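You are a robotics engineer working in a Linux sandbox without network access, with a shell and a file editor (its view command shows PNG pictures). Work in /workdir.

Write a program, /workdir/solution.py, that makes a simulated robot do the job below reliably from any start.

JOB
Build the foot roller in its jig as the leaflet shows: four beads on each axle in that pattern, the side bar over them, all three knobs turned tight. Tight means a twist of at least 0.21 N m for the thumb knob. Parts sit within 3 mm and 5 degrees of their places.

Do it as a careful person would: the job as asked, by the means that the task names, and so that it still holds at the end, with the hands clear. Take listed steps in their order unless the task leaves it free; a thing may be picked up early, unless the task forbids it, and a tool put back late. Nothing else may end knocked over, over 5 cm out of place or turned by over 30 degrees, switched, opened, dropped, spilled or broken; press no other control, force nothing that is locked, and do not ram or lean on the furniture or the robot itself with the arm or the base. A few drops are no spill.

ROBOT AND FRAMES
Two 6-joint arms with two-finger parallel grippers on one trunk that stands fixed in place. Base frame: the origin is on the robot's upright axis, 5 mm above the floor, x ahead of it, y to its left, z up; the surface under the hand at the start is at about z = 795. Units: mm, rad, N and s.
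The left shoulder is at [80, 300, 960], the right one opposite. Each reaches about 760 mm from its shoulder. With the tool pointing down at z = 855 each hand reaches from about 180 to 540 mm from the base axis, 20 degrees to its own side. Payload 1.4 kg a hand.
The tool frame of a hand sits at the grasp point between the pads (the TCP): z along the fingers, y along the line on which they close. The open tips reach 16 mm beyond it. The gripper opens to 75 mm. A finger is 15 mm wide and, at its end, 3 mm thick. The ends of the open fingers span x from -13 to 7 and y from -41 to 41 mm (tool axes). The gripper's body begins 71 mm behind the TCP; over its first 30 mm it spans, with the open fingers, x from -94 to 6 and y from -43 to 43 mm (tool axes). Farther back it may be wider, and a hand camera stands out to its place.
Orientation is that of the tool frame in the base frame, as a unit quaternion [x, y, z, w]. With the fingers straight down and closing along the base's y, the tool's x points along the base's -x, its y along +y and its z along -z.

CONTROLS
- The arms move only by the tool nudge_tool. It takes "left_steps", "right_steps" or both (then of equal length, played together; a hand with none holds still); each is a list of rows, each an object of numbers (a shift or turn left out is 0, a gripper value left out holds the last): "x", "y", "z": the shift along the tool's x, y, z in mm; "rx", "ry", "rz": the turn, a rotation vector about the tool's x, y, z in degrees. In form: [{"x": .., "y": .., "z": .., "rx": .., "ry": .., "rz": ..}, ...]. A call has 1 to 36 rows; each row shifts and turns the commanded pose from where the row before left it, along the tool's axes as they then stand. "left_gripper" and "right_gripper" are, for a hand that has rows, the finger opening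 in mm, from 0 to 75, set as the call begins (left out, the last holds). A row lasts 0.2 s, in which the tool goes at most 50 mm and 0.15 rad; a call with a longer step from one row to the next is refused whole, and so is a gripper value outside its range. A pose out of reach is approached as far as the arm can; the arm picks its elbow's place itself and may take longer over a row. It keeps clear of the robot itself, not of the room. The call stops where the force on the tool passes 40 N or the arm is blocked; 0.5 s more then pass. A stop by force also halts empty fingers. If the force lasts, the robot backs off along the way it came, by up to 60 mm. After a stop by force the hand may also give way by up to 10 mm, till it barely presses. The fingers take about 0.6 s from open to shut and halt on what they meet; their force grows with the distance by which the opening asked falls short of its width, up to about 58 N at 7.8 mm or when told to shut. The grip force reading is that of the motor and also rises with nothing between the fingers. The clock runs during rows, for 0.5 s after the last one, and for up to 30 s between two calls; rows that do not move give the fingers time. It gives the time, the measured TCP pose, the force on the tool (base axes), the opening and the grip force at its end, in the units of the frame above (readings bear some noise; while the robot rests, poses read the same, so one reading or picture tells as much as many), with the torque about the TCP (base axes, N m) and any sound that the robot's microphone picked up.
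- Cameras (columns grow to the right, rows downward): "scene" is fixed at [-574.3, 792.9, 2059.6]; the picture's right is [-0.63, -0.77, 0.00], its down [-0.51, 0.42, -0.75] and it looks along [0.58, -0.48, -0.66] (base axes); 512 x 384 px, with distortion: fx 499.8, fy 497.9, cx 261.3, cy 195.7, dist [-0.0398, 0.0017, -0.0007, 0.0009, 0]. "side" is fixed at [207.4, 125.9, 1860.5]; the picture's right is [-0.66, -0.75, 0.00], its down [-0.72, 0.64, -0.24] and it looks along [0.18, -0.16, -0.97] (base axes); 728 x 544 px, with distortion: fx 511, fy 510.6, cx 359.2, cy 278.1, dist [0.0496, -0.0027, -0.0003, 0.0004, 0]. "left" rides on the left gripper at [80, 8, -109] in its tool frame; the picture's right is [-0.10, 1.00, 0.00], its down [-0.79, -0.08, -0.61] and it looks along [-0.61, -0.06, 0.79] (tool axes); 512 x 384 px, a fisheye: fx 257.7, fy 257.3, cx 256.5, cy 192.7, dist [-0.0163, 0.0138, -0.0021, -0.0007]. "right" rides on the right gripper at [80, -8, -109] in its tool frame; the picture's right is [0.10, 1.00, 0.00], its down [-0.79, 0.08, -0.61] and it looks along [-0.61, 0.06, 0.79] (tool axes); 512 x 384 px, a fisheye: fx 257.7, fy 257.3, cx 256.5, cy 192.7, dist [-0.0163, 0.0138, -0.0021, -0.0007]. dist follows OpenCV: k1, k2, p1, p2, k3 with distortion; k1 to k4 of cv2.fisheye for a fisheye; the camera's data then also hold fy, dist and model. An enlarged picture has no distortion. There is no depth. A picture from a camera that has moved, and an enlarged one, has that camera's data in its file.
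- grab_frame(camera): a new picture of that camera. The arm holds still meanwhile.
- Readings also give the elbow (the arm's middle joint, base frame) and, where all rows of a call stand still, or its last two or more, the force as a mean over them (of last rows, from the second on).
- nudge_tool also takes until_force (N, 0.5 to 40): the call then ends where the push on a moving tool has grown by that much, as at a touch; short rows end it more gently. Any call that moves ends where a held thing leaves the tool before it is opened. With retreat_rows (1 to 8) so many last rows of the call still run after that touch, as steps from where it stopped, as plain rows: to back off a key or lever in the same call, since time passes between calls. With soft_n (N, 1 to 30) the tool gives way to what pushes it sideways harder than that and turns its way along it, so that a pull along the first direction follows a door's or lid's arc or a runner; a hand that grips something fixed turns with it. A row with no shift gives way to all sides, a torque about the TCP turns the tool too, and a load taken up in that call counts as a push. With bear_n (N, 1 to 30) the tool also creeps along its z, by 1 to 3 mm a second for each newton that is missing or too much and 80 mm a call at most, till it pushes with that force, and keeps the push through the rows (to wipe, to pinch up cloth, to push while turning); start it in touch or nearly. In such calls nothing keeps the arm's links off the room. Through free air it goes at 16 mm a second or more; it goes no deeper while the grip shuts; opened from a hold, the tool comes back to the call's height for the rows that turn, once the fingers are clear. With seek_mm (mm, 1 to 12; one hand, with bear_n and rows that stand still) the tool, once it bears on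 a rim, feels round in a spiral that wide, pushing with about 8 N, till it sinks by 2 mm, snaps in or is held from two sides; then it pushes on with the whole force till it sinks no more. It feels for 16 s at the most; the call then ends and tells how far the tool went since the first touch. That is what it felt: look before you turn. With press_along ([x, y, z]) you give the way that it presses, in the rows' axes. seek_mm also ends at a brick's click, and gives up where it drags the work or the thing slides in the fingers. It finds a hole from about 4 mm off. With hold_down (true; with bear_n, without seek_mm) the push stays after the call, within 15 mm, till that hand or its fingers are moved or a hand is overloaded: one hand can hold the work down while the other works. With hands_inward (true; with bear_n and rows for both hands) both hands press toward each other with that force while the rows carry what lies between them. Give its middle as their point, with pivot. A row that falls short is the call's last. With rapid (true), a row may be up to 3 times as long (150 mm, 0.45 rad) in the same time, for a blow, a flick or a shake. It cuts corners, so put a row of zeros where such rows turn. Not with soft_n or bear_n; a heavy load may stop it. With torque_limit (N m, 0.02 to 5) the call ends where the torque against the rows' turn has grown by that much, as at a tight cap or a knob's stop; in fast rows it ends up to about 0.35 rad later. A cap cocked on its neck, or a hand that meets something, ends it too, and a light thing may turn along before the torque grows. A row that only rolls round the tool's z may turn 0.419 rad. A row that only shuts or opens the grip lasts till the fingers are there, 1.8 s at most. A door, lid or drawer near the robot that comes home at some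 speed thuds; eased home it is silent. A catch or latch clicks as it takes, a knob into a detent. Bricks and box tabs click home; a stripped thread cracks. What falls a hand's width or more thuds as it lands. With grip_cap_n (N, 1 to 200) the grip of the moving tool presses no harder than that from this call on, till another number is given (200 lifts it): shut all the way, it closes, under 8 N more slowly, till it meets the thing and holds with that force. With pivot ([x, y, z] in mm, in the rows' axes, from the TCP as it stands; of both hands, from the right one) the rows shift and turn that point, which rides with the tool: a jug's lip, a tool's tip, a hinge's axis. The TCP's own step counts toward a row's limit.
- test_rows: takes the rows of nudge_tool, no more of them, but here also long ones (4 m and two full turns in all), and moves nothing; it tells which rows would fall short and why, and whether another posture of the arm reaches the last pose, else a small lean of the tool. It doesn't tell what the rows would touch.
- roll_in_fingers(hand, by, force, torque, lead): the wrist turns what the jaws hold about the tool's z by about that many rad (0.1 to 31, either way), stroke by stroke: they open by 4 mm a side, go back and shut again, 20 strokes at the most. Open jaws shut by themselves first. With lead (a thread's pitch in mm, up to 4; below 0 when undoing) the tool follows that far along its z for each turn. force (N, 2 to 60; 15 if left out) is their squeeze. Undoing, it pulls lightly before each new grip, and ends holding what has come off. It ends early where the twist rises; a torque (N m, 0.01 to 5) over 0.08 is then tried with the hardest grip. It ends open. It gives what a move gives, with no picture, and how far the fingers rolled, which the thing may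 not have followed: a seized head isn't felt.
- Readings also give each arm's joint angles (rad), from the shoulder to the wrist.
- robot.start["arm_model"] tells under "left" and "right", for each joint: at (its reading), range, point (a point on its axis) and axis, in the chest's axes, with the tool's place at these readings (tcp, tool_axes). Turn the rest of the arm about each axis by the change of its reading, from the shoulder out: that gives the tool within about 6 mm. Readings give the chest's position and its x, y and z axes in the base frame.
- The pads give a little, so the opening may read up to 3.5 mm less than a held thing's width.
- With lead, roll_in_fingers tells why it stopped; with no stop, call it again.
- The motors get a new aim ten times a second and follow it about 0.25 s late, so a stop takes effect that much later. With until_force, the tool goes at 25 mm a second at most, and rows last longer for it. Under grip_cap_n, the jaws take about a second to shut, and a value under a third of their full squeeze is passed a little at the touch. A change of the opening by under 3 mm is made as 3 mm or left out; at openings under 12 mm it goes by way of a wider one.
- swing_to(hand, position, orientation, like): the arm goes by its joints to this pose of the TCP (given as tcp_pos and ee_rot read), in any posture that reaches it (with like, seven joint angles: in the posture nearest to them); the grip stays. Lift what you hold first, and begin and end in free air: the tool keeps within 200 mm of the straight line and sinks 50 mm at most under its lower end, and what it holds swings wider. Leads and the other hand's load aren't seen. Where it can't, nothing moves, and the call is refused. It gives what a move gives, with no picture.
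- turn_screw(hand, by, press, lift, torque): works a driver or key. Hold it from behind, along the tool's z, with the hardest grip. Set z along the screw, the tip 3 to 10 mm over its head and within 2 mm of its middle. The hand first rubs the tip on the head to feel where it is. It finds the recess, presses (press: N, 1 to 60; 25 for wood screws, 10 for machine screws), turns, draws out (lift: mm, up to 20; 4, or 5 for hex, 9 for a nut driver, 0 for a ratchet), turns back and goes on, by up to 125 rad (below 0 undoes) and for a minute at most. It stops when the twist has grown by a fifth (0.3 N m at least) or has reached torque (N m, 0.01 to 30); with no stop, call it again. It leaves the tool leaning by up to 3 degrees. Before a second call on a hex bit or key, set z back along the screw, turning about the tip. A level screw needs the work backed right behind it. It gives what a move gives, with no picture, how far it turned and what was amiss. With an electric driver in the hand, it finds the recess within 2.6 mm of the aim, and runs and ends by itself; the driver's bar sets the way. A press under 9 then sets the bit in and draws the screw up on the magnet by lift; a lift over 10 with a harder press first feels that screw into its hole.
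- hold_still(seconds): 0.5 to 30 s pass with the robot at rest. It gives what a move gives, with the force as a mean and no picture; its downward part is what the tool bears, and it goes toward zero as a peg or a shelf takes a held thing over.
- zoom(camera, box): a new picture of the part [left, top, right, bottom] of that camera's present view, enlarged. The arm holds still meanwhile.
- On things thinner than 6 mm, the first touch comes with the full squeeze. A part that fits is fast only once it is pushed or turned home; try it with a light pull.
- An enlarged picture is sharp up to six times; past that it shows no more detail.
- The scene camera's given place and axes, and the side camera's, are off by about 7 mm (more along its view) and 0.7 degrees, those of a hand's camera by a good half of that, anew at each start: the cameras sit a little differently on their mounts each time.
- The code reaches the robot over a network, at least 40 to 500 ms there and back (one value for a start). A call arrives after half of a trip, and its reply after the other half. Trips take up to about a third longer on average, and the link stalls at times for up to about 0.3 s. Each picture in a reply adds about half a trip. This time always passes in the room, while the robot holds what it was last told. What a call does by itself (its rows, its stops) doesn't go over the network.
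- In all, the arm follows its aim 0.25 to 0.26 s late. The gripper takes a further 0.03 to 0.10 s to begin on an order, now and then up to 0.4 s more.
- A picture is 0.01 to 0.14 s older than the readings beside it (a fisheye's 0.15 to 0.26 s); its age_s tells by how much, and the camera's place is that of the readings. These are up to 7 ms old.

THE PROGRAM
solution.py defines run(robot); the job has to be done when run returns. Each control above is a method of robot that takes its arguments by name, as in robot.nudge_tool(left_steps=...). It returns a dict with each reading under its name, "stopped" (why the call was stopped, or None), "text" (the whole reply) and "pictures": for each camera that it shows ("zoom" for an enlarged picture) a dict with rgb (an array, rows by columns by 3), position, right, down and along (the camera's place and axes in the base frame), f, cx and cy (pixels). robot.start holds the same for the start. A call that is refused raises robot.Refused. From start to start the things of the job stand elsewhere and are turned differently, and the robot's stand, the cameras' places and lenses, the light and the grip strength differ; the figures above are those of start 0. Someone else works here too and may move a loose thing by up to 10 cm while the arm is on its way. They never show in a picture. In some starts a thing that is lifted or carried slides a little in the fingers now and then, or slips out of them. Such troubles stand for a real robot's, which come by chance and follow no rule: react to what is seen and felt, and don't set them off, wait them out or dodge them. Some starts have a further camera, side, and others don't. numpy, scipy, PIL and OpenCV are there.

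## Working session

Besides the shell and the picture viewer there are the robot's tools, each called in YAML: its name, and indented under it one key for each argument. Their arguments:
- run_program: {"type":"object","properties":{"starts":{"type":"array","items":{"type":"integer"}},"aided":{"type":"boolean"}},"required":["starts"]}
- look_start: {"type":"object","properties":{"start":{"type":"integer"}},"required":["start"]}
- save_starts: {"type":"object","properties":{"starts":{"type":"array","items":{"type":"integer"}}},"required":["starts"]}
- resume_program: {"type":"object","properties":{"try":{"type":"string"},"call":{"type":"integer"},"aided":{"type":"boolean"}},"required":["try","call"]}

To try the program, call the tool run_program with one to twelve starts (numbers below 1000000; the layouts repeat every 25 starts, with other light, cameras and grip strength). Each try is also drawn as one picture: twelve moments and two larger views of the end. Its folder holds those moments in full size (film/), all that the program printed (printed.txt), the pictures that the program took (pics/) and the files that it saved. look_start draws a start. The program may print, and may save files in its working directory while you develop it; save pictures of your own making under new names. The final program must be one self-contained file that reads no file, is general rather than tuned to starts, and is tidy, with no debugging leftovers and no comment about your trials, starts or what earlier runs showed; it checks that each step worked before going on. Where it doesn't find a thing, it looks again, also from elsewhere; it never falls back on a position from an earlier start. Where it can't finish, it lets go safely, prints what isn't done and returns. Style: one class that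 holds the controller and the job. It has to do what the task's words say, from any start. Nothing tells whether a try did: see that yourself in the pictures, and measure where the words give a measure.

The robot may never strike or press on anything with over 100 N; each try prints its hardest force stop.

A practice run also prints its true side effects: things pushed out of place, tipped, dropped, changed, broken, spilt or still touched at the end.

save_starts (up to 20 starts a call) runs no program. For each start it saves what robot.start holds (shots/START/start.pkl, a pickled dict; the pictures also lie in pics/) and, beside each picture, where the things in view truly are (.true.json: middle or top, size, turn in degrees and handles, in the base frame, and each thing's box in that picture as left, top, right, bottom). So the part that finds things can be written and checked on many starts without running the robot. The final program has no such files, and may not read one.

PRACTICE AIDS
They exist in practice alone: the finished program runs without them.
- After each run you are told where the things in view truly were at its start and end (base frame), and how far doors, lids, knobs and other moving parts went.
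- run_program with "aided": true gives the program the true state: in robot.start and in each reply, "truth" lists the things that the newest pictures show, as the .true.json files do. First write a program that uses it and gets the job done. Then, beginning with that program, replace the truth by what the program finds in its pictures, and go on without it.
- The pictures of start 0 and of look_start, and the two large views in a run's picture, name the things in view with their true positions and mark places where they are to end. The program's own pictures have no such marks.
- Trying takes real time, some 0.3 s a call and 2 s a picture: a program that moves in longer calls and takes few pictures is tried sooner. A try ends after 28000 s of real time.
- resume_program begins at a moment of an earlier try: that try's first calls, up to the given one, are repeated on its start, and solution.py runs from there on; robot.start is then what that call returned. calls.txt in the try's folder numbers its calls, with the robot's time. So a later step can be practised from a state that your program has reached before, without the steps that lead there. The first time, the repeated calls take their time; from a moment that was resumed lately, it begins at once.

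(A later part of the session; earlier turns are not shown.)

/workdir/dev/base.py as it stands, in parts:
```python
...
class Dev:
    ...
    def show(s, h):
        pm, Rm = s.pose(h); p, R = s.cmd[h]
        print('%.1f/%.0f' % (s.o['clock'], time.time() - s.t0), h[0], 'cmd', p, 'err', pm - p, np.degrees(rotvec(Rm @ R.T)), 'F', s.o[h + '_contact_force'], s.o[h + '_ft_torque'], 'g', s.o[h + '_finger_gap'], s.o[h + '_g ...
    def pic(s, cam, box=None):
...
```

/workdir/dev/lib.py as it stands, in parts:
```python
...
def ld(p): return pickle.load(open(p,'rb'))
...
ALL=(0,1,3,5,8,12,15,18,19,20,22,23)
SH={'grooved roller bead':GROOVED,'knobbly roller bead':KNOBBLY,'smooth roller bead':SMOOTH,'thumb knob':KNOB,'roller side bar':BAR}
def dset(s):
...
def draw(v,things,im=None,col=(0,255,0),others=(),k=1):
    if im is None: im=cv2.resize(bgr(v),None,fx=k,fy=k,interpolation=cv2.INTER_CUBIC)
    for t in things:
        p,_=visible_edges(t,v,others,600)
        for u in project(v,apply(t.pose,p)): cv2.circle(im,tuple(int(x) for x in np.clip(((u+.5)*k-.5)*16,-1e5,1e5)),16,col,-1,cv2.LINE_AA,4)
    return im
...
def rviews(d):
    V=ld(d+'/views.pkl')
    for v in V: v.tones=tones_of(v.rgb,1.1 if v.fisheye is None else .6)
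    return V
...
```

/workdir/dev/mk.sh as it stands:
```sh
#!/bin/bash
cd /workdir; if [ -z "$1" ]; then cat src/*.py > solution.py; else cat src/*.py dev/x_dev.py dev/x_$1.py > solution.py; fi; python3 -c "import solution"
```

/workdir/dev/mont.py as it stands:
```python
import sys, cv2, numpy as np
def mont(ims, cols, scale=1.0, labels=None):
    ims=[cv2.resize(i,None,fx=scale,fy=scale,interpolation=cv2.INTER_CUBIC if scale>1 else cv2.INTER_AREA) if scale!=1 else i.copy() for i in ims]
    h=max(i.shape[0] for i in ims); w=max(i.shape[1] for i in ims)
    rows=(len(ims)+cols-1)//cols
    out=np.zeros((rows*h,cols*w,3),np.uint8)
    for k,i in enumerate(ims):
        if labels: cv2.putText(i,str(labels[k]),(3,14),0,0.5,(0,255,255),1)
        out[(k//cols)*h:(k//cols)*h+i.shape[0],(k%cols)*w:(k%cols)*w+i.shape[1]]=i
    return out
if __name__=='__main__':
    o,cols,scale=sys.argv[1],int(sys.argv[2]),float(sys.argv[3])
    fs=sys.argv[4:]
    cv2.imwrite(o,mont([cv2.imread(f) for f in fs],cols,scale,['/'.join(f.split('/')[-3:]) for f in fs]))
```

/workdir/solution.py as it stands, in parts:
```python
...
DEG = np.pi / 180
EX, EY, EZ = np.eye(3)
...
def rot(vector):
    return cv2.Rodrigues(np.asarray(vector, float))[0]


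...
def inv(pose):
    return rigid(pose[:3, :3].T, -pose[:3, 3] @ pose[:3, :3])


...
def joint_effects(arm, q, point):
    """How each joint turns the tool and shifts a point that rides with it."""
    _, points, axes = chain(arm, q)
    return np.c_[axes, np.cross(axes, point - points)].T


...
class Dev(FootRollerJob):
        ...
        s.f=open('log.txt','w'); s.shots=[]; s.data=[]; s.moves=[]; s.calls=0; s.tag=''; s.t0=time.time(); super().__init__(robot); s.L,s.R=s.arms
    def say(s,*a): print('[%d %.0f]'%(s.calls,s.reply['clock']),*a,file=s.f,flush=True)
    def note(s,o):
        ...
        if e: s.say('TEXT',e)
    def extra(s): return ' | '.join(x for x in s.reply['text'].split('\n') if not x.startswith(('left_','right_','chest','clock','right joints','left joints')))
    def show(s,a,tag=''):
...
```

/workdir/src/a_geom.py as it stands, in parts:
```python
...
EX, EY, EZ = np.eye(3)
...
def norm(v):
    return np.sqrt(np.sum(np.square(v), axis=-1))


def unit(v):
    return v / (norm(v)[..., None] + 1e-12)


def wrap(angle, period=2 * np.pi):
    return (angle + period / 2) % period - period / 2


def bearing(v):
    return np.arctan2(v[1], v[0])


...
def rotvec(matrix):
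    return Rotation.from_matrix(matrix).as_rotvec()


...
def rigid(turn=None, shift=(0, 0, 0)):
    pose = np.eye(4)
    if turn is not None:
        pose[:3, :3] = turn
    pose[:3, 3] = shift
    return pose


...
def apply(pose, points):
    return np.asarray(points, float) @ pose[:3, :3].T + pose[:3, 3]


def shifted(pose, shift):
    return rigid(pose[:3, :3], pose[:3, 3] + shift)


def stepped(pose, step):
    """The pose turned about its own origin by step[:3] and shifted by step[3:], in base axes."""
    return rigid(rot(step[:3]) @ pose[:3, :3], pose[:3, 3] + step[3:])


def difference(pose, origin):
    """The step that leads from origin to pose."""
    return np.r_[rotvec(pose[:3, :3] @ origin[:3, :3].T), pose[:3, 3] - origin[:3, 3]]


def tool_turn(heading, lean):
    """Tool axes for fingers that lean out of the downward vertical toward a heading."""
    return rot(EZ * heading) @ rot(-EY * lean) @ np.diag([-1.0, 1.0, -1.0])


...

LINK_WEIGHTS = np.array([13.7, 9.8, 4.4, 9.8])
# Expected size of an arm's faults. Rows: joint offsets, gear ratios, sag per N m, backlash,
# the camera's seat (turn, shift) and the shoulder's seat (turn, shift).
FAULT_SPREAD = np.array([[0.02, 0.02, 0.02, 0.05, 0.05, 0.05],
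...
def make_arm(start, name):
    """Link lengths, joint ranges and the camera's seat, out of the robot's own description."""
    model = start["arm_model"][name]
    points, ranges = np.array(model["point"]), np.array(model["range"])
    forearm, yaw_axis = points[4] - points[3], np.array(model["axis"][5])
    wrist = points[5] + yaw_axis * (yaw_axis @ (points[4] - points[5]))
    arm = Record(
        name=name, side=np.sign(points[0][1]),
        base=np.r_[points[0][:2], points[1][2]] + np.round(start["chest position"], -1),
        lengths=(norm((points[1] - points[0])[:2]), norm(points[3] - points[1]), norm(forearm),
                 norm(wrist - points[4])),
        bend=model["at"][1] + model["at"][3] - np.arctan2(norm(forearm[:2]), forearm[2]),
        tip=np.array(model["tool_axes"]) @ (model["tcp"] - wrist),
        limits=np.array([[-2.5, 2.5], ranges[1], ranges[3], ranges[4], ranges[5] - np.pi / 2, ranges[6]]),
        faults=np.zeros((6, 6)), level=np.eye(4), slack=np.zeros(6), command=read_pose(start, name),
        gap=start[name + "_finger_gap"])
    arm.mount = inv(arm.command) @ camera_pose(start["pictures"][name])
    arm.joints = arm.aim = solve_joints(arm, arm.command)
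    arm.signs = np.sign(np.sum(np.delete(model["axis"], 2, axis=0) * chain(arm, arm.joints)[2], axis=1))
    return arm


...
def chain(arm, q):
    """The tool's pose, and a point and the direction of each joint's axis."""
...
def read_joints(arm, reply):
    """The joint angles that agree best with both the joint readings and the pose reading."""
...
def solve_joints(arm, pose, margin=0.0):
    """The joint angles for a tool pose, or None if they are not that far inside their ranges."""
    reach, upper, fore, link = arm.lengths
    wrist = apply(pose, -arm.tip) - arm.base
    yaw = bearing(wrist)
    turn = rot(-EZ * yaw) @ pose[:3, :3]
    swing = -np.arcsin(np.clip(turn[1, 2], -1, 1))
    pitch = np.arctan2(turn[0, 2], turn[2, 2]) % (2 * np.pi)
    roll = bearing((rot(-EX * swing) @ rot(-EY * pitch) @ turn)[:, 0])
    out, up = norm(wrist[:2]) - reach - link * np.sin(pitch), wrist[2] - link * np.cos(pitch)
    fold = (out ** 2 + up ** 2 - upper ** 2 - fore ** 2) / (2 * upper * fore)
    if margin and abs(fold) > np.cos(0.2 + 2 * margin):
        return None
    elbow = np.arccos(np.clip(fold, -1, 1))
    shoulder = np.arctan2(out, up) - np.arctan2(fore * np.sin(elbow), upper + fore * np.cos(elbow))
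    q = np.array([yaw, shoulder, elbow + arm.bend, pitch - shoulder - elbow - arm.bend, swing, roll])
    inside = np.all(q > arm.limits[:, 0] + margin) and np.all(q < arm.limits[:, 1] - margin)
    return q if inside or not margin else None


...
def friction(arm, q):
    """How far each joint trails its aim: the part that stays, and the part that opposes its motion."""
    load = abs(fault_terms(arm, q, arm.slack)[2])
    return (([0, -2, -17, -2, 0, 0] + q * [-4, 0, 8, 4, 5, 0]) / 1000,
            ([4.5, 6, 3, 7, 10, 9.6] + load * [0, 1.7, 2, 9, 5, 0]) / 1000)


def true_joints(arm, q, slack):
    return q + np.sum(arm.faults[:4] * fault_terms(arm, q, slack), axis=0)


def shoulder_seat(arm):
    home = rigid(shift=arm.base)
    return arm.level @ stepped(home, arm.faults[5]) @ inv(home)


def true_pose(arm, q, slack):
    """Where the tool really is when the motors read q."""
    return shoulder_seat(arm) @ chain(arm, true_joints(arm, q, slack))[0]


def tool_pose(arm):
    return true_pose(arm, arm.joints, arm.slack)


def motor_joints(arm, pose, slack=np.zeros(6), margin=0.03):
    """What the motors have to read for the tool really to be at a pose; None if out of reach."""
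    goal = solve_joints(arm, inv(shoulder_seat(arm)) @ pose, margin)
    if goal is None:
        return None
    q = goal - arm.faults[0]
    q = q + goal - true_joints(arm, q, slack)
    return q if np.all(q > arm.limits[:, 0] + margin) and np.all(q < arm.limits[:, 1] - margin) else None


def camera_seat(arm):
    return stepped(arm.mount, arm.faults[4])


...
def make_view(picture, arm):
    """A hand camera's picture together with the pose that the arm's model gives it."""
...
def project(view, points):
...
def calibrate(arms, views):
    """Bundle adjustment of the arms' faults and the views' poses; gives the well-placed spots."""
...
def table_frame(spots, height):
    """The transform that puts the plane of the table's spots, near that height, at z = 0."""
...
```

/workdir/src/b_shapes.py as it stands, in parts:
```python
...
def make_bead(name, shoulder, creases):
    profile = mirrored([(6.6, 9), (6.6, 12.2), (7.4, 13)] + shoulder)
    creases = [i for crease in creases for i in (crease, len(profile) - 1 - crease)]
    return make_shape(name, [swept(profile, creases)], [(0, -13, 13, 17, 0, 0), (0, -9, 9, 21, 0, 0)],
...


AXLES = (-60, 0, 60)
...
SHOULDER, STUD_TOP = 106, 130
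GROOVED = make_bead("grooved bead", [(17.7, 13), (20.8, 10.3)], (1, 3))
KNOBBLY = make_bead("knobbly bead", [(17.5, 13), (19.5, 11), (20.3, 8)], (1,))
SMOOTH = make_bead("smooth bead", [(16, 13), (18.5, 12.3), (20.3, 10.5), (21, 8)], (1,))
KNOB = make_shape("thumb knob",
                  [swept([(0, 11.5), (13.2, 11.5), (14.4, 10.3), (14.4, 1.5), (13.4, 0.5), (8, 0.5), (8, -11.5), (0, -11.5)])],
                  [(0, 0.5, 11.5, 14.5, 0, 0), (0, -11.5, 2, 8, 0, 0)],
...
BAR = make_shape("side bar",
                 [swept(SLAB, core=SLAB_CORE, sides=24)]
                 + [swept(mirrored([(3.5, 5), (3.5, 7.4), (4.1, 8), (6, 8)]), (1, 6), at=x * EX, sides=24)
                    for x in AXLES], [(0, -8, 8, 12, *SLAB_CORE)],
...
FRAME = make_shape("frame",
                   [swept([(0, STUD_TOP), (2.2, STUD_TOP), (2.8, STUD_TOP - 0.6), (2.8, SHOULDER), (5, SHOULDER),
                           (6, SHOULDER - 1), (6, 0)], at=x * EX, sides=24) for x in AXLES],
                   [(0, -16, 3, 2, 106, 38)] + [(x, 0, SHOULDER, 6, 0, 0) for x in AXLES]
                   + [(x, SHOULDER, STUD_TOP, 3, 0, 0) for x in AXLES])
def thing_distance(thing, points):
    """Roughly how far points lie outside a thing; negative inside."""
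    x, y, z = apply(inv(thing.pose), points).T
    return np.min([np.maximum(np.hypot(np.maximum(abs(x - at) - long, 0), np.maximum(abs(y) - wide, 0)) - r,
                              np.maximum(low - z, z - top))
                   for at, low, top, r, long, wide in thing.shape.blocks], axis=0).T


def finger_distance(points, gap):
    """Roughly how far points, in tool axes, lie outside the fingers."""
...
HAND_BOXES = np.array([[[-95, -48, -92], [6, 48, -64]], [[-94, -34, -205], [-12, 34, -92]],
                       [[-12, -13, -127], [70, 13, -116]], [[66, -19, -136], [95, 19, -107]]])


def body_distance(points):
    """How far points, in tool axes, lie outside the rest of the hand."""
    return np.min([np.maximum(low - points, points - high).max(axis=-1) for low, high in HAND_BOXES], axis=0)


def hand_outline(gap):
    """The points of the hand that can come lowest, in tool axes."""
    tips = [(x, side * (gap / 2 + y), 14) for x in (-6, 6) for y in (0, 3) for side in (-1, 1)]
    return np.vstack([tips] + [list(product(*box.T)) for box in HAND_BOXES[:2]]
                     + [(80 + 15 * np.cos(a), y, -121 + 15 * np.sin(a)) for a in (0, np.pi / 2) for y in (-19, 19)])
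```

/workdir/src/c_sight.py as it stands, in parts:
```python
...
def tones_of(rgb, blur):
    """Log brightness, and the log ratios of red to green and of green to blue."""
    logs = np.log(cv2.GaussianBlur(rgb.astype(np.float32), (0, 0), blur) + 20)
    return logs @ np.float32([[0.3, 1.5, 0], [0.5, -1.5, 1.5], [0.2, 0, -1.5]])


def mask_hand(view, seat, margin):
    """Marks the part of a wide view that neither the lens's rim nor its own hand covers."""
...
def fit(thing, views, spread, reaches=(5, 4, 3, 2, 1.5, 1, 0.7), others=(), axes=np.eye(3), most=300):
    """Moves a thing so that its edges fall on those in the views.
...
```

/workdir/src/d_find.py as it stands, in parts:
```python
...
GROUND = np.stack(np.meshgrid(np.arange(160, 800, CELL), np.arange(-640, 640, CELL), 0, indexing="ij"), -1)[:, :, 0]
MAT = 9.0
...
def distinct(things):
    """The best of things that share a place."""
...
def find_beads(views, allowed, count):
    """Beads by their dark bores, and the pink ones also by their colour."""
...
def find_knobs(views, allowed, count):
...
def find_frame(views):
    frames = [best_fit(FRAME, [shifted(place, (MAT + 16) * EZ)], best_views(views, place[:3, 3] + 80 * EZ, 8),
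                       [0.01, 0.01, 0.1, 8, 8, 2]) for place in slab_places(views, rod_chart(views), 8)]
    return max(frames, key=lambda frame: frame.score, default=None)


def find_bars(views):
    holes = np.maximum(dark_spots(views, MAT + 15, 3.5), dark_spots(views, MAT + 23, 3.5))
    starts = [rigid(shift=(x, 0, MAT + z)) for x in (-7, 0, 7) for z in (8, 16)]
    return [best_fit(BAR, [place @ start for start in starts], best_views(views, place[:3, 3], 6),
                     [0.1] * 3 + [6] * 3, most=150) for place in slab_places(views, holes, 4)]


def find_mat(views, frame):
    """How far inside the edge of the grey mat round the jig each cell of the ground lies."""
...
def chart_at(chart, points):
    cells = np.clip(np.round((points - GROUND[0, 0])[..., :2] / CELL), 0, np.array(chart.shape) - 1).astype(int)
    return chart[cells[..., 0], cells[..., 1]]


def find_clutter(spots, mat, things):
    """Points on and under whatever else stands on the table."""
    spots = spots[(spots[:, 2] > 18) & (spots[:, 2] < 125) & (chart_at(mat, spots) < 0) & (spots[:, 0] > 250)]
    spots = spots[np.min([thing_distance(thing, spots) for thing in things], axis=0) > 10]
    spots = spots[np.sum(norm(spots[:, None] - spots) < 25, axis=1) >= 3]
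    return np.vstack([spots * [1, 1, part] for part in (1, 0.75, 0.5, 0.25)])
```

View /workdir/start0/pics/000_side.png

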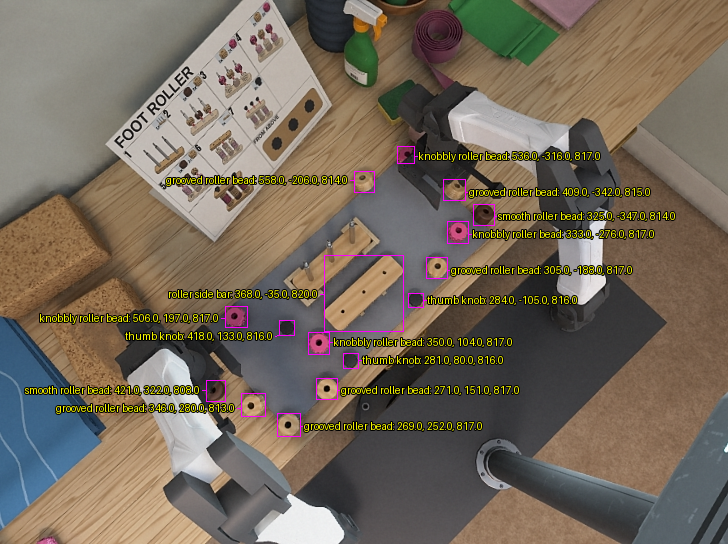

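```bash
cd /workdir && python3 - <<'E'
import re
p='src/b_shapes.py'; s=open(p).read()
s=s.replace("width=42, foot=13, rise=6, squeeze=30)","width=42, foot=13, waist=0, leeway=9, squeeze=30, flip=180)")
s=s.replace("width=29, foot=11.5, rise=9, squeeze=20)","\n                  width=29, foot=11.5, waist=6, leeway=4, squeeze=20, flip=360)").replace("(0, -11.5, 2, 8, 0, 0)], \n","(0, -11.5, 2, 8, 0, 0)],\n")
s=s.replace(" width=55, foot=8, rise=6, squeeze=55)","\n                 width=55, foot=8, waist=3, leeway=5, squeeze=55, flip=360)")
open(p,'w').write(s)
E
cat > src/e_plan.py <<'E'


# ---------------------------------------------------------------- planning

LEANS = [-30, -15, 0, 15, 30, 35, 40, 45, 50, 55, 60, 65, 70, 75, 90, 105, 120, 135]
HOVER = 55
# How far each joint usually lands from where a small step should take it.
JOINT_SCATTER = np.array([1.6, 4, 6, 4, 3, 3]) / 1000


def floor_at(room, points):
    return np.where(chart_at(room.mat, points) > -6, MAT, 0)


def clearance(room, arm, q, gap):
    """How far the hand, its load and the forearm stay from everything in the room."""
    pose, joints, _ = chain(arm, true_joints(arm, q, np.zeros(6)))
    seat = shoulder_seat(arm)
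    tool = seat @ pose
    local = apply(inv(tool), room.points[norm(room.points - apply(tool, -70 * EZ)) < 220])
    least = np.minimum(finger_distance(local, gap), body_distance(local) - 3).min(initial=60)
    if room.load:
        least = min(least, thing_distance(room.load, local).min(initial=60))
    body = apply(tool, hand_outline(gap)[8:])
    links = apply(seat, np.vstack([np.linspace(joints[2], joints[3], 9), joints[4]]))
    tall = room.points[room.points[:, 2] > links[:, 2].min() - 70][::4]
    return min(least, np.min(body[:, 2] - floor_at(room, body)) - 2, norm(tall[:, None] - links).min(initial=200) - 42)


def posture_cost(arm, q):
    """Grows as joints near their limits and as the arm straightens."""
    spare = np.r_[q - arm.limits[:, 0], arm.limits[:, 1] - q, (q[2] - arm.bend - 0.2) / 2]
    return 20 * np.sum(np.maximum(0.25 - spare, 0)) + 0.7 * (abs(q[4]) + abs(q[5]))


def grip_at(shape, spin, lean, along):
    """Where the tool is, in a thing's own axes, when it holds the thing."""
    turn = tool_turn(spin, lean * DEG)
    return rigid(turn, shape.waist * EZ - along * rot(EZ * spin)[:, 0] - 5 * turn[:, 2])


def spins_of(shape):
    return np.arange(0, 360, 180 if shape is BAR else 10) * DEG


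def grasps(room, arms, thing):
    """For each arm and way of holding, the best pose in which the hand can take a thing or set it down."""
    shape, best = thing.shape, {}
    leans = LEANS + [lean - 180 for lean in LEANS]
    for spin, lean, along in product(spins_of(shape), leans, (0, 30, 50, 70) if shape is BAR else (0,)):
        tool = thing.pose @ grip_at(shape, spin, lean, along)
        if tool[2, 2] > -0.2 or abs(tool[2, 1]) > 0.55:
            continue
        gap, up = shape.width + 14, unit(EZ - tool[2, 1] * tool[:3, 1])
        tips = apply(tool, hand_outline(gap)[:8])
        rise = max(np.max(floor_at(room, tips) + 4 - tips[:, 2]) / up[2], 0)
        tool = shifted(tool, rise * up)
        if rise > shape.leeway or body_distance(apply(inv(tool) @ thing.pose, shape.skin)).min() < 6:
            continue
        for arm in arms:
            merit = 12
            for height in (0, 20, HOVER):
                q = motor_joints(arm, shifted(tool, height * up))
                merit = -1 if q is None else min(merit, clearance(room, arm, q, gap))
                if merit < room.margin:
                    break
            else:
                merit -= 0.7 * rise + posture_cost(arm, q) + along / 25
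                hold = arm.name, wrap(lean, shape.flip), along
                if hold not in best or merit > best[hold].merit:
                    best[hold] = Record(arm=arm, thing=thing, tool=tool, up=up, gap=gap, merit=merit)
    return best


def descents(room, arm, shape, grip, seat):
    """The turns about the axle in which an arm can bring a held thing down toward its seat, and how far."""
    top = room.frame.pose[2, 3] + STUD_TOP + shape.foot - seat[2, 3]
    needed = max(top - 44, 0)
    heights = np.linspace(top + 8, 0, int(top / 9) + 2)
    ways = []
    for spin in spins_of(shape):
        goal = seat @ rigid(rot(EZ * spin))
        lowest, cost = np.inf, 0
        for height in heights:
            q = motor_joints(arm, shifted(goal, height * EZ) @ grip)
            spare = -1 if q is None else clearance(room, arm, q, shape.width + 9)
            if spare < 3:
                break
            lowest, cost = height, max(cost, posture_cost(arm, q) + (height >= needed) * max(8 - spare, 0))
        if lowest <= needed:
            ways.append(Record(goal=goal, spin=spin, top=top, lowest=lowest, merit=12 - cost - lowest / 6))
    return ways


def lifted(arm, q, height):
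    """A posture raised from the shoulder until the hand is that high."""
    q = q.copy()
    while apply(true_pose(arm, q, arm.slack), hand_outline(40))[:, 2].min() < height and q[1] > arm.limits[1, 0] + 0.1:
        q[1] -= 0.02
    return q


def between(arm, start, goal, reach):
    """Postures from start to goal, so close that the tool goes about that far from one to the next."""
    poses = [chain(arm, q)[0] for q in np.linspace(start, goal, 5)]
    steps = 4 * np.array([difference(a, b) for a, b in zip(poses, poses[1:])])
    count = max(333 * norm(steps[:, :3]).max(), norm(steps[:, 3:]).max()) / reach
    return list(np.linspace(start, goal, int(count) + 2)[1:])


def route(room, arm, goal, gap):
    """The lowest way to a posture that keeps well clear of everything, or else the clearest."""
    ends = [(true_pose(arm, q, arm.slack), clearance(room, arm, q, gap)) for q in (arm.joints, goal)]
    routes = []
    for height in (70, 130, 190, 215, 260):
        stops = [arm.joints, lifted(arm, arm.joints, height), lifted(arm, goal, height), goal]
        lack = 0
        for q in (q for a, b in zip(stops, stops[1:]) for q in between(arm, a, b, 20)):
            tool = true_pose(arm, q, arm.slack)
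            wanted = min([25] + [spare - 3 + 0.4 * norm((tool - end)[:2, 3]) for end, spare in ends])
            lack = max(lack, wanted - clearance(room, arm, q, gap), min(60, *(end[2, 3] for end, _ in ends)) - tool[2, 3])
        routes.append((lack, stops[1:]))
        if lack < 1:
            break
    return min(routes, key=lambda each: each[0])[1]


def trim_step(effects, miss):
    """The joint step that best removes a small miss; as joints stick and slip, few of them take part."""
    options = []
    for used in product((0, 1), repeat=6):
        part = effects * used
        step = np.linalg.solve(part.T @ part + 100 * np.eye(6), part.T @ miss)
        options.append((np.sum((miss - part @ step) ** 2) + np.sum((part * JOINT_SCATTER) ** 2), step))
    return min(options[1:], key=lambda each: each[0])[1]
E
cat > dev/t11.py <<'E'
from lib import *
import time
for s in ALL:
    arms,sp,th,V=dset(s); V=[v for v in V if v.tag=='survey']; arms=list(arms.values())
    F=find_frame(V); mat=find_mat(V,F)
    T=[Record(shape=SH[t['name']],pose=rigid(rot(EZ*t['yaw']*DEG),t['c'])) for t in th]
    pickle.dump((arms,F.pose,mat,[(t.shape.name,t.pose) for t in T]),open(f'/workdir/dev/w{s}.pkl','wb'))
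E
cd dev; OMP_NUM_THREADS=1 python3 t11.py; cat > t12.py <<'E'
from lib import *
import time
N={x.name:x for x in SH.values()}
for s in ALL:
    arms,Fp,mat,T=ld(f'w{s}.pkl'); F=Record(shape=FRAME,pose=Fp); T=[Record(shape=N[n],pose=p) for n,p in T]
    bar=[t for t in T if t.shape is BAR][0]; K=[t for t in T if t.shape is KNOB]
    room=Record(mat=mat,frame=F,load=None,margin=2,points=np.vstack([apply(t.pose,t.shape.skin) for t in K+[F]]))
    t0=time.time(); G=grasps(room,arms,bar); t1=time.time()
    print(s,Fp[:3,3].round(),round(bearing(Fp[:3,0])/DEG),'bar',bar.pose[:3,3].round(),round(bearing(bar.pose[:3,0])/DEG))
    for a in arms:
        out=[]
        for al in (0,30,50,70):
            pk=[int(h[1]) for h in G if h[0]==a.name and h[2]==al]
            pl=[l for l in LEANS if descents(room,a,BAR,grip_at(BAR,0,l,al),Fp@rigid(shift=114*EZ))]
            out.append('%d: %s/%s'%(al,(min(pk),max(pk)) if pk else '-',(min(pl),max(pl)) if pl else '-'))
        print('   ',a.name[0],'  '.join(out).replace(', ','..'))
print(t1-t0, arms[0].limits, arms[0].lengths, arms[0].tip, arms[0].bend)
E
OMP_NUM_THREADS=1 python3 t12.py
```

```text
0 [448. -37.  24.] 91 bar [352. -38.  25.] -88
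    l 0: (0..55)/(30..65)  30: (0..55)/(30..90)  50: (0..55)/(30..90)  70: (-15..55)/(30..90)
    r 0: (-15..55)/(-30..65)  30: (-15..55)/(15..90)  50: (-15..55)/(15..90)  70: (-15..55)/(15..75)
1 [477. -28.  23.] 91 bar [379. -28.  25.] -89
    l 0: (0..55)/(35..65)  30: (0..55)/(30..90)  50: (0..55)/(30..90)  70: (0..55)/(30..90)
    r 0: (0..55)/(-30..65)  30: (0..55)/(35..90)  50: (0..55)/(35..90)  70: (-15..55)/(35..75)
3 [469. -58.  24.] 90 bar [372. -58.  25.] -90
    l 0: (15..55)/(40..65)  30: (0..55)/(35..90)  50: (0..55)/(35..90)  70: (0..55)/(30..90)
    r 0: (-30..45)/(-30..65)  30: (-15..55)/(-30..90)  50: (-15..55)/(30..75)  70: (-15..55)/(30..75)
5 [550. -46.  24.] 90 bar [453. -44.  25.] -90
    l 0: (30..55)/(60..65)  30: (15..55)/(60..90)  50: (15..55)/(55..90)  70: (15..55)/(55..90)
    r 0: (-30..55)/(60..65)  30: (0..55)/(60..90)  50: (0..55)/(60..90)  70: (0..55)/(60..75)
8 [432. -11.  25.] 91 bar [336. -11.  25.] -90
    l 0: (0..55)/(30..65)  30: (-15..55)/(15..90)  50: (-15..55)/(15..90)  70: (-15..55)/(15..90)
    r 0: (-15..55)/(30..65)  30: (-15..55)/(15..90)  50: (-15..55)/(15..90)  70: (-15..55)/(15..90)
12 [554.   4.  24.] 86 bar [456.   9.  25.] -93
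    l 0: (-30..55)/-  30: (15..55)/(70..90)  50: (15..55)/(75..90)  70: (0..55)/-
    r 0: (15..55)/(55..65)  30: (15..55)/(55..90)  50: (15..55)/(55..90)  70: (0..55)/(50..90)
15 [438. -69.  24.] 89 bar [341. -69.  25.] -91
    l 0: (15..55)/(35..65)  30: (0..55)/(30..90)  50: (0..55)/(30..90)  70: (0..55)/(30..90)
    r 0: (-15..45)/(-30..65)  30: (-15..50)/(15..90)  50: (-15..55)/(15..75)  70: (-15..55)/(0..75)
18 [445. -89.  24.] 89 bar [348. -88.  25.] -91
    l 0: (15..55)/(40..65)  30: (0..55)/(35..90)  50: (0..55)/(30..90)  70: (0..55)/(30..90)
    r 0: (-30..55)/(-30..65)  30: (-15..55)/(-30..75)  50: (-15..55)/(15..75)  70: (-15..55)/(15..75)
19 [ 450. -163.   23.] 84 bar [ 355. -153.   25.] -96
    l 0: (30..55)/(55..65)  30: (30..55)/(55..90)  50: (15..55)/(50..90)  70: (15..55)/(50..90)
    r 0: (-30..45)/(-30..65)  30: (-15..50)/(-30..75)  50: (-15..55)/(-15..75)  70: (-15..55)/(-30..70)
20 [ 492. -110.   24.] 89 bar [ 395. -109.   25.] -91
    l 0: (30..55)/(55..65)  30: (15..55)/(50..90)  50: (15..55)/(50..90)  70: (15..55)/(45..90)
    r 0: (-15..55)/(-30..65)  30: (-15..55)/(-30..75)  50: (-15..55)/(-15..75)  70: (-15..55)/(-30..75)
22 [454.  64.  24.] 94 bar [373.  56.  25.] -93
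    l 0: (-15..0)/(-30..65)  30: -/(15..90)  50: -/(15..90)  70: -/(15..75)
    r 0: (15..45)/(40..65)  30: (0..55)/(35..90)  50: (0..55)/(30..90)  70: (0..55)/(30..90)
23 [573. -34.  24.] 94 bar [ 439. -129.   17.] -2
    l 0: (35..55)/(65..65)  30: (30..55)/(60..90)  50: (30..55)/(60..90)  70: (30..55)/(60..90)
    r 0: (0..55)/-  30: (0..55)/-  50: (-15..55)/-  70: (-15..55)/-
0.19511699676513672 [[-2.5   2.5 ]
 [-1.54  2.06]
 [ 0.03  3.05]
 [-1.54  1.54]
 [-1.54  1.54]
 [-2.06  2.06]] (np.float64(20.000249998437518), np.float64(263.9930680908118), np.float64(252.18043143749276), np.float64(73.97135174509894)) [ 43.95  -0.05 166.26] 0.23995177575726578
```

```bash
cd /workdir/dev; cat > t13.py <<'E'
from lib import *
for r in ('012_start0','012_start12'):
    arms,_,M=ld(f'/workdir/runs/{r}/data.pkl'); a=arms[0]
    L=[];T=[]
    for c,tag,m in M:
        aim,q,b,F,Tq,g=m[0]
        J=joint_effects(a,q,chain(a,q)[0][:3,3]); T.append(J[:3].T@Tq+J[3:].T@F/1000); L.append(aim-q)
    L=np.array(L);T=np.array(T)
    for j in range(6):
        sl=slice(1+70*j,70*j+70)
        p=np.polyfit(L[sl,j],T[sl,j],1); print(j,p,np.std(T[sl,j]-np.polyval(p,L[sl,j])).round(3),np.std(T[sl,j]).round(3))
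E
OMP_NUM_THREADS=1 python3 t13.py; cat ../runs/012_start0/printed.txt | head -20; head -5 ../runs/012_start0/calls.txt; grep -n "swing_to" -r ../runs/00[345]*/solution.py | head
```

```text
0 [-7.49 -0.  ] 0.279 0.28
1 [-6.12 -0.01] 0.366 0.386
2 [-45.52  -0.21] 0.431 0.716
3 [-5.65  0.33] 0.369 0.374
4 [-3.34  0.01] 0.093 0.098
5 [-2.15 -0.  ] 0.028 0.032
0 [-20.45   0.02] 0.276 0.293
1 [-10.49   0.01] 0.428 0.468
2 [-36.07  -0.17] 0.554 0.665
3 [-3.75  0.31] 0.427 0.431
4 [-1.87 -0.  ] 0.09 0.091
5 [-2.3  -0.01] 0.029 0.035
1 3.6 s nudge_tool
2 4.6 s nudge_tool
3 5.7 s nudge_tool
4 6.7 s nudge_tool
5 7.7 s nudge_tool
```

```bash
cd /workdir && python3 - <<'E'
p='src/a_geom.py'; s=open(p).read()
s=s.replace("""    inside = np.all(q > arm.limits[:, 0] + margin) and np.all(q < arm.limits[:, 1] - margin)
    return q if inside or not margin else None
""","""    return within_limits(arm, q, margin)


def within_limits(arm, q, margin):
    inside = np.all(q > arm.limits[:, 0] + margin) and np.all(q < arm.limits[:, 1] - margin)
    return q if inside or not margin else None
""")
s=s.replace("""    q = q + goal - true_joints(arm, q, slack)
    return q if np.all(q > arm.limits[:, 0] + margin) and np.all(q < arm.limits[:, 1] - margin) else None
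""","""    return within_limits(arm, q + goal - true_joints(arm, q, slack), margin)
""")
s=s.replace("""gap=start[name + "_finger_gap"])""","""gap=start[name + "_finger_gap"], load=None)""")
s=s.replace("""LINK_WEIGHTS = np.array([13.7, 9.8, 4.4, 9.8])
""","""LINK_WEIGHTS = np.array([13.7, 9.8, 4.4, 9.8])
JOINT_STIFFNESS = np.array([80, 80, 80, 10, 10, 10]) * 1000.0
""")
s=s.replace('''def true_joints(arm, q, slack):''','''def aim_for(arm, q, way, press=0.0):
    """The aim that brings the joints to q, as each moves its way (-1 to 1) and the tool presses down."""
    stays, opposes = friction(arm, q)
    tool = chain(arm, q)[0]
    torque = -press * joint_effects(arm, q, tool[:3, 3])[5]
    if arm.load:
        torque += arm.load.shape.weight * joint_effects(arm, q, (tool @ arm.load.pose)[:3, 3])[5]
    return q + stays + opposes * way + torque / JOINT_STIFFNESS


def true_joints(arm, q, slack):''')
open(p,'w').write(s)
p='src/b_shapes.py'; s=open(p).read()
s=s.replace("squeeze=30, flip=180)","squeeze=30, weight=0.2, flip=180)").replace("squeeze=20, flip=360)","squeeze=20, weight=0.1, flip=360)").replace("squeeze=55, flip=360)","squeeze=55, weight=1.0, flip=360)")
open(p,'w').write(s)
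E
cat > src/f_job.py <<'E'


# ---------------------------------------------------------------- the job

# Where the left hand looks from at first (x, y, height over the table, heading, lean); the right one mirrors it.
SURVEY = [(330, 420, 155, 20, -10), (330, 300, 135, 70, -15), (480, 340, 125, 60, 0), (500, 330, 125, 0, 15),
          (505, 330, 125, -85, 0), (440, 320, 135, -60, -10), (300, 300, 135, 0, -15), (300, 160, 135, -80, -10),
          (290, 150, 145, -10, -10), (300, 60, 155, 0, 0), (360, 90, 215, -35, 40), (490, 70, 245, 15, 45),
          (480, 120, 245, -75, 45), (480, 130, 300, -15, 42), (545, 230, 215, -5, 28), (390, 200, 205, -15, 20),
          (330, 360, 190, -30, 20)]
TABLE_GUESS = 795


class FootRollerJob:
    """Drives the two arms and builds the roller."""

    def __init__(self, robot):
        self.robot, self.reply = robot, robot.start
        self.arms = [make_arm(robot.start, name) for name in ("left", "right")]
        self.lenses = robot.start["pictures"]
        self.things, self.built, self.frame = [], [], None

    # ------------------------------------------------------------ moving

    def note(self, reply):
        self.reply = reply
        for arm in self.arms:
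            joints = read_joints(arm, reply)
            arm.slack = np.clip(arm.slack + (joints - arm.joints) / 0.0026, -1, 1)
            arm.joints, arm.gap = joints, reply[arm.name + "_finger_gap"]

    def play(self, arm, aims, gap=None, **options):
        """Sends joint aims as rows; tells whether they all ran."""
        if gap is not None:
            options[arm.name + "_gripper"] = float(gap)
        rows = []
        for goal in np.clip(aims, *(arm.limits + [0.004, -0.004]).T):
            for arm.aim in between(arm, arm.aim, goal, 46):
                command = chain(arm, arm.aim)[0]
                step, arm.command = inv(arm.command) @ command, command
                values = np.r_[step[:3, 3], rotvec(step[:3, :3]) / DEG].tolist()
                rows.append(dict(zip(("x", "y", "z", "rx", "ry", "rz"), values)))
        for first in range(0, len(rows), 36):
            self.note(self.robot.nudge_tool(**{arm.name + "_steps": rows[first:first + 36]}, **options))
            if self.reply["stopped"]:
                self.anchor(arm)
                return False
        return True

    def anchor(self, arm):
        """Sets the arm's command anew where the arm is, as rows count from a command that a stop leaves unknown."""
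        arm.aim = aim_for(arm, arm.joints, 0)
        arm.command = chain(arm, arm.aim)[0]
        self.note(self.robot.swing_to(hand=arm.name, position=arm.command[:3, 3].tolist(),
                                      orientation=Rotation.from_matrix(arm.command[:3, :3]).as_quat().tolist(),
                                      like=list(self.reply[arm.name + "_joint angles"])))

    def relax(self, arm, rows=1, **options):
        """Stays, and no longer pushes against anything."""
        return self.play(arm, [aim_for(arm, arm.joints, 0)] * rows, **options)

    def room(self, arm=None, without=None):
        """What an arm has to keep clear of."""
        things = [thing for thing in self.things + self.built + [self.frame] if thing is not without]
        points = [apply(thing.pose, thing.shape.skin) for thing in things] + [self.clutter]
        points += [apply(tool_pose(other), HAND_SKIN) for other in self.arms if arm and other is not arm]
        return Record(points=np.vstack(points), mat=self.mat, frame=self.frame, load=arm and arm.load, margin=2)

    def travel(self, arm, goal, gap=None):
        """Goes over whatever is in the way to a posture."""
        stops = route(self.room(arm), arm, goal, max(arm.gap, gap or 0))
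        aims, last = [], arm.joints
        for stop, reach in zip(stops, (25, 38, 18)):
            if norm(stop - last) > 0.002:
                way = np.clip((stop - last) / 0.01, -1, 1)
                aims += [aim_for(arm, q, way) for q in between(arm, last, stop, reach) + [stop]]
            last = stop
        return self.play(arm, aims + 3 * (aims[-1:] or [arm.aim]), gap)

    def glide(self, arm, goal, pace, pivot=(0, 0, 0), press=0.0, rest=2, **options):
        """Takes a point of the tool straight to where it is in the goal pose, so many mm a row."""
        handle = rigid(shift=pivot)
        start = tool_pose(arm) @ handle
        step = difference(goal @ handle, start)
        aims, last, way = [], arm.joints, np.zeros(6)
        for part in np.linspace(0, 1, int(max(norm(step[3:]), 150 * norm(step[:3])) / pace) + 2)[1:]:
            q = motor_joints(arm, stepped(start, part * step) @ inv(handle), arm.slack, margin=0)
            way, last = np.clip(way + (q - last) / 0.003, -1, 1), q
            aims.append(aim_for(arm, q + arm.faults[3] * abs(way) * (np.sign(way) - arm.slack), way, press))
        return self.play(arm, aims + aims[-1:] * rest, **options)

    def settle(self, arm, goal, tolerance, pivot=(0, 0, 0), tries=10):
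        """Inches toward a pose until the turn and a point's shift are within tolerance; tells whether they are."""
        handle, kick = rigid(shift=pivot), np.full(6, 1.3)
        for left in range(tries, -1, -1):
            miss = difference(goal @ handle, tool_pose(arm) @ handle) / tolerance
            if abs(miss).max() < 1 or not left:
                return abs(miss).max() < 1
            start = arm.joints
            effects = joint_effects(arm, start, apply(chain(arm, start)[0], pivot)) / np.c_[tolerance]
            step = trim_step(effects, miss)
            way = np.sign(step)
            step += arm.faults[3] * abs(way) * (way - arm.slack)
            if not self.play(arm, [aim_for(arm, start + step, way * push) for push in (kick, 0.9)]):
                return False
            kick = np.where(way * (arm.joints - start) < 0.3 * abs(step), kick + 0.25, kick)
            kick = np.where(way * (arm.joints - start) > abs(step) + 0.003, kick - 0.2, kick)

    def sink(self, arm, depth, pace=3, **options):
        """Lowers the hand from the shoulder alone, which keeps it true sideways; gives how far it went."""
        start, height = arm.joints, tool_pose(arm)[2, 3]
        shoulder = np.eye(6)[1]
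        turn = -depth / joint_effects(arm, start, chain(arm, start)[0][:3, 3])[5, 1]
        turns = np.linspace(0, turn, int(abs(depth) / pace) + 2).tolist() + [turn]
        self.play(arm, [aim_for(arm, start + part * shoulder, np.sign(turn) * shoulder) for part in turns], **options)
        return height - tool_pose(arm)[2, 3]

    # ------------------------------------------------------------ looking

    def look(self, arm, point=None, radius=30):
        """A view from an arm's camera: the wide one, or one enlarged round a point."""
        if point is None:
            picture = self.robot.grab_frame(camera=arm.name)["pictures"][arm.name]
        else:
            wide = make_view(self.lenses[arm.name], arm)
            half = np.clip(wide.focal[0] * np.arctan(radius / norm(point - wide.pose[:3, 3])), 43, 170)
            middle = np.clip(project(wide, point), half, np.array(wide.rgb.shape[1::-1]) - 1 - half)
            box = np.r_[middle - half, middle + half].astype(int).tolist()
            picture = self.robot.zoom(camera=arm.name, box=box)["pictures"]["zoom"]
        view = make_view(picture, arm)
        view.tones = tones_of(view.rgb, 0.6 if point is None else 1.1)
        view.open = np.pad(np.ones_like(view.rgb[4:-4, 4:-4, 0]), 4)
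        view.hands = [(tool_pose(each), each.gap) for each in self.arms]
        return view

    def survey(self):
        """Looks over the table from many sides, and calibrates the arms on what they see."""
        views = []
        for arm in self.arms:
            self.play(arm, [solve_joints(arm, shifted(arm.command, [-30, 20 * arm.side, 80]))], gap=0)
        for arm in self.arms:
            for x, y, z, heading, lean in SURVEY:
                pose = rigid(tool_turn(heading * DEG * arm.side, lean * DEG), [x, y * arm.side, TABLE_GUESS + z])
                arm.park = solve_joints(arm, pose)
                self.play(arm, [arm.park] * 6)
                views.append(self.look(arm))
                mask_hand(views[-1], arm.mount, 6)
        spots, self.miss = calibrate(self.arms, views)
        level = table_frame(spots, TABLE_GUESS)
        for arm in self.arms:
            arm.level = level
            for view in views:
                if view.hand == arm.name:
                    view.pose, view.hands = level @ view.pose, []
                    mask_hand(view, camera_seat(arm), 2.5)
        self.spots, self.views = apply(level, spots), views
        self.frame = find_frame(views)
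        self.frame.pose = rigid(rot(EZ * bearing(self.frame.pose[:3, 0])), self.frame.pose[:3, 3])
        self.mat = find_mat(views, self.frame)
        allowed = (self.mat > -170) & (thing_distance(self.frame, GROUND + 20 * EZ) > 10)
        things = distinct(find_beads(views, allowed, 40) + find_knobs(views, allowed, 14) + find_bars(views))
        self.things = [thing for shape, count in ((GROOVED, 6), (KNOBBLY, 4), (SMOOTH, 2), (KNOB, 3), (BAR, 1))
                       for thing in [each for each in things if each.shape is shape][:count]]
        self.clutter = find_clutter(self.spots, self.mat, self.things)
E
python3 - <<'E'
p='/workdir/src/b_shapes.py'; s=open(p).read()
s=s.replace('''[[66, -19, -136], [95, 19, -107]]])
''','''[[66, -19, -136], [95, 19, -107]]])
HAND_SKIN = np.vstack([list(product(*np.linspace(*box, 4).T)) for box in HAND_BOXES]
                      + [list(product((-15, 6), (-30, 0, 30), (-40, -13, 14)))])
''')
open(p,'w').write(s)
E
cat > dev/x_dev.py <<'E'


import pickle, time, os, traceback, hashlib
np.set_printoptions(precision=2, suppress=True, linewidth=220)
SHAPES={x.name:x for x in (GROOVED,KNOBBLY,SMOOTH,KNOB,BAR,FRAME)}
def TP(p,az,t): return rigid(tool_turn(az*DEG,t*DEG),p)
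def slim(v): return Record(**{k:x for k,x in vars(v).items() if k not in ('tones',)})
def dd(a,b): x=difference(a,b); return '[%.1f %.1f %.1f | %.1f %.1f %.1f]'%(*(x[:3]/DEG),*x[3:])
class Pk(pickle.Pickler):
    def persistent_id(s,o): return o.name if isinstance(o,Record) and hasattr(o,'skin') else None
class Up(pickle.Unpickler):
    def persistent_load(s,n): return SHAPES[n]
def dump(o,p):
    with open(p,'wb') as f: Pk(f).dump(o)
def key_of(r): return hashlib.md5(repr([np.round(r[k],3).tolist() for k in ('left_tcp_pos','right_tcp_pos','left_joint angles')]).encode()).hexdigest()[:10]
class Dev(FootRollerJob):
    SKIP=('robot','reply','f','shots','data','moves','views','t0','resumed')
    def __init__(s, robot):
        s.f=open('log.txt','w'); s.shots=[]; s.data=[]; s.moves=[]; s.calls=0; s.tag=''; s.t0=time.time(); s.resumed=robot.start['clock']>0
        if s.resumed:
            s.robot,s.reply=robot,robot.start; vars(s).update(Up(open(open('/workdir/dev/resume.txt').read().strip(),'rb')).load())
            FootRollerJob.note(s,robot.start)
        else: super().__init__(robot)
        s.L,s.R=s.arms
    def state(s): return {k:v for k,v in vars(s).items() if k not in s.SKIP}
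    def checkpoint(s,name=''):
        st=s.state(); st['lenses']={k:{**v,'rgb':np.broadcast_to(np.zeros((1,1,0),np.uint8),(384,512,0))} for k,v in s.lenses.items()}
        dump(st,'ck_%d.pkl'%s.calls); s.say('CK',name)
    def survey(s):
        p='/workdir/dev/cache/%s.pkl'%key_of(s.robot.start)
        if CACHE and os.path.exists(p):
            st=Up(open(p,'rb')).load()
            for a,b in zip(s.arms,st['arms']):
                a.faults,a.level,a.park=b.faults,b.level,b.park
                s.play(a,[solve_joints(a,shifted(a.command,[-30,20*a.side,80]))]+[a.park]*4,gap=0)
            for k in ('things','frame','mat','clutter','spots'): setattr(s,k,st[k])
        else:
            s.tag='survey'; super().survey(); s.tag=''; dump(s.state(),p)
    def say(s,*a): print('[%d %.0f]'%(s.calls,s.reply['clock']),*a,file=s.f,flush=True)
    def note(s,o):
        s.calls+=1; before=[a.joints for a in s.arms]; super().note(o)
        s.moves.append((s.calls,s.tag,[(a.aim,a.joints,b,o[a.name+'_contact_force'],o[a.name+'_ft_torque'],a.gap) for a,b in zip(s.arms,before)]))
        if o['stopped']: s.say('STOP',o['stopped'])
        e=s.extra()
        if e: s.say('TEXT',e)
    def extra(s): return ' | '.join(x for x in s.reply['text'].split('\n') if not x.startswith(('left_','right_','chest','clock','right joints','left joints')))
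    def show(s,a,tag=''):
        h=a.name; s.say(tag,'at',tool_pose(a)[:3,3].round(1),'lag',np.round((a.aim-aim_for(a,a.joints,0))*1000).astype(int),'F',s.reply[h+'_contact_force'],'T',s.reply[h+'_ft_torque'],'g',a.gap,s.reply[h+'_grasp_force'])
    def look(s,*a,**k):
        v=super().look(*a,**k); s.calls+=1; v.tag=s.tag; v.call=s.calls; v.fits=[]; s.shots.append(v); return v
    def save(s):
        dump([slim(v) for v in s.shots],'views.pkl'); dump((s.arms,s.data,s.moves),'data.pkl')
CACHE=True
def run(robot):
    d=Dev(robot)
    try: main(d)
    except Exception: d.say(traceback.format_exc()); print(traceback.format_exc()[-300:])
    finally: d.save()
E
mkdir -p dev/cache
cat > dev/x_a.py <<'E'
def tol(r,xy,z): return np.array([r*DEG]*3+[xy,xy,z])
def pick(d,g):
    a,t=g.arm,g.thing
    d.travel(a,motor_joints(a,shifted(g.tool,HOVER*g.up)),g.gap); d.show(a,'hover'); d.say(dd(tool_pose(a),shifted(g.tool,HOVER*g.up)))
    d.tag='hover'; v=d.look(a,t.pose[:3,3],110 if t.shape is BAR else 40)
    f=fit(t,[v],[.03,.03,.03,4,4,1.5],others=[o for o in d.things if o is not t]); v.fits=[f]; d.say('seen',dd(f.pose,t.pose),f.score)
    tool=f.pose@inv(t.pose)@g.tool
    d.glide(a,tool,8); d.say('down',dd(tool_pose(a),tool)); c=d.calls
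    ok=d.settle(a,tool,tol(2,1.5,1.5)); d.say('settled',ok,d.calls-c,dd(tool_pose(a),tool))
    d.tag='down'; v=d.look(a,t.pose[:3,3],110 if t.shape is BAR else 40); v.fits=[f]
    d.relax(a,7,gap=0,grip_cap_n=t.shape.squeeze); d.show(a,'gripped'); d.say(dd(tool_pose(a),tool))
    a.load=Record(shape=t.shape,pose=inv(tool_pose(a))@f.pose); d.things=[o for o in d.things if o is not t]
    d.glide(a,shifted(tool_pose(a),HOVER*g.up),8,rest=3); d.show(a,'lifted'); d.say(dd(tool_pose(a),shifted(tool,HOVER*g.up)))
    T=tool_pose(a); h=Record(shape=t.shape,pose=T@a.load.pose)
    d.tag='held'; v=d.look(a,h.pose[:3,3],110 if t.shape is BAR else 35); f=fit(h,[v],[.05,.1,.05,3,2,3],axes=T[:3,:3]); v.fits=[f]
    d.say('held',f.score,dd(inv(T)@f.pose,a.load.pose),(inv(T)@f.pose)[:3,2:].T.ravel()); a.load.pose=inv(T)@f.pose
def main(d):
    d.survey(); d.checkpoint('survey'); F=d.frame; d.say(F.pose[:3,3])
    for k,a in ((2,d.L),(0,d.R)):
        seat=F.pose@rigid(shift=(AXLES[k],0,13))
        G=[(g.merit,h,g) for t in d.things if t.shape is GROOVED for h,g in grasps(d.room(without=t),[a],t).items() if h[1]==35]
        _,h,g=max(G,key=lambda x:x[0]); d.say(h,g.merit,g.thing.pose[:3,3])
        pick(d,g)
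        grip=inv(a.load.pose); w=max(descents(d.room(),a,GROOVED,grip,seat),key=lambda w:w.merit); d.say('way',w.top,w.lowest,w.merit)
        at=lambda z: shifted(w.goal,z*EZ)@inv(a.load.pose)
        d.travel(a,motor_joints(a,at(w.top+8))); d.say('over',dd(tool_pose(a),at(w.top+8)))
        for i in range(2):
            c=d.calls; ok=d.settle(a,at(w.top+6),tol(2,.8,3),a.load.pose[:3,3]); d.say('settled',ok,d.calls-c,dd(tool_pose(a),at(w.top+6)))
            T=tool_pose(a); hh=Record(shape=GROOVED,pose=T@a.load.pose)
            d.tag='over'; v=d.look(a,hh.pose[:3,3]-40*EZ,95); f=fit(hh,[v],[.05,.1,.05,3,2,3],axes=T[:3,:3]); ff=fit(F,[v],[.005,.005,.01,3,3,3],others=[f]); v.fits=[f,ff]
            d.say('bead',dd(f.pose,hh.pose),f.score,'frame',dd(ff.pose,F.pose),ff.score)
            a.load.pose=inv(T)@F.pose@inv(ff.pose)@f.pose
        d.checkpoint('over')
        d.glide(a,at(w.top-18),4); d.show(a,'in'); d.say(dd(tool_pose(a),at(w.top-18)))
        c=d.calls; ok=d.settle(a,at(w.top-18),tol(1.5,.8,3),a.load.pose[:3,3]); d.say('settled',ok,d.calls-c,dd(tool_pose(a),at(w.top-18)))
        d.say('sink',d.sink(a,16),dd(tool_pose(a),at(w.top-34)))
        d.glide(a,at(w.lowest),5); d.show(a,'low'); d.say(dd(tool_pose(a),at(w.lowest)))
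        d.tag='low'; d.look(a)
        if k==0:
            for dx in (15,30,0):
                d.glide(a,shifted(at(w.lowest),dx*EX),5); d.show(a,'push'); d.say(dd(tool_pose(a),at(w.lowest)))
        a.load=None; d.relax(a,4,gap=51); d.show(a,'open')
        d.glide(a,shifted(tool_pose(a),(w.top+8-w.lowest)*EZ),8)
        d.built.append(Record(shape=GROOVED,pose=seat)); d.tag='after'; d.look(a)
        d.travel(a,a.park)
E
cat >> dev/lib.py <<'E'
SHAPES={x.name:x for x in (GROOVED,KNOBBLY,SMOOTH,KNOB,BAR,FRAME)}
class Up(pickle.Unpickler):
    def persistent_load(s,n): return SHAPES[n]
def ld(p): return Up(open(p,'rb')).load()
E
cat > dev/sv.py <<'E'
from lib import *
# usage: sv.py rundir cols scale sel...   (sel: tag, call number or a-b)
d='/workdir/runs/'+sys.argv[1]; V=ld(d+'/views.pkl'); sel=sys.argv[4:]
def want(v):
    if not sel: return v.tag!='survey'
    for x in sel:
        if x==v.tag or x==str(v.call): return True
        if '-' in x and x[0].isdigit() and int(x.split('-')[0])<=v.call<=int(x.split('-')[1]): return True
V=[v for v in V if want(v)][:30]
ims=[draw(v,[] if os.environ.get('RAW') else getattr(v,'fits',[])) for v in V]
cv2.imwrite('/workdir/v/a.png',mont(ims,int(sys.argv[2]),float(sys.argv[3]),['%d %s %s'%(v.call,v.tag,' '.join('%.2f'%getattr(f,'score',0) for f in getattr(v,'fits',[]))) for v in V]))
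E
dev/mk.sh a
```

```text
(no output)
```

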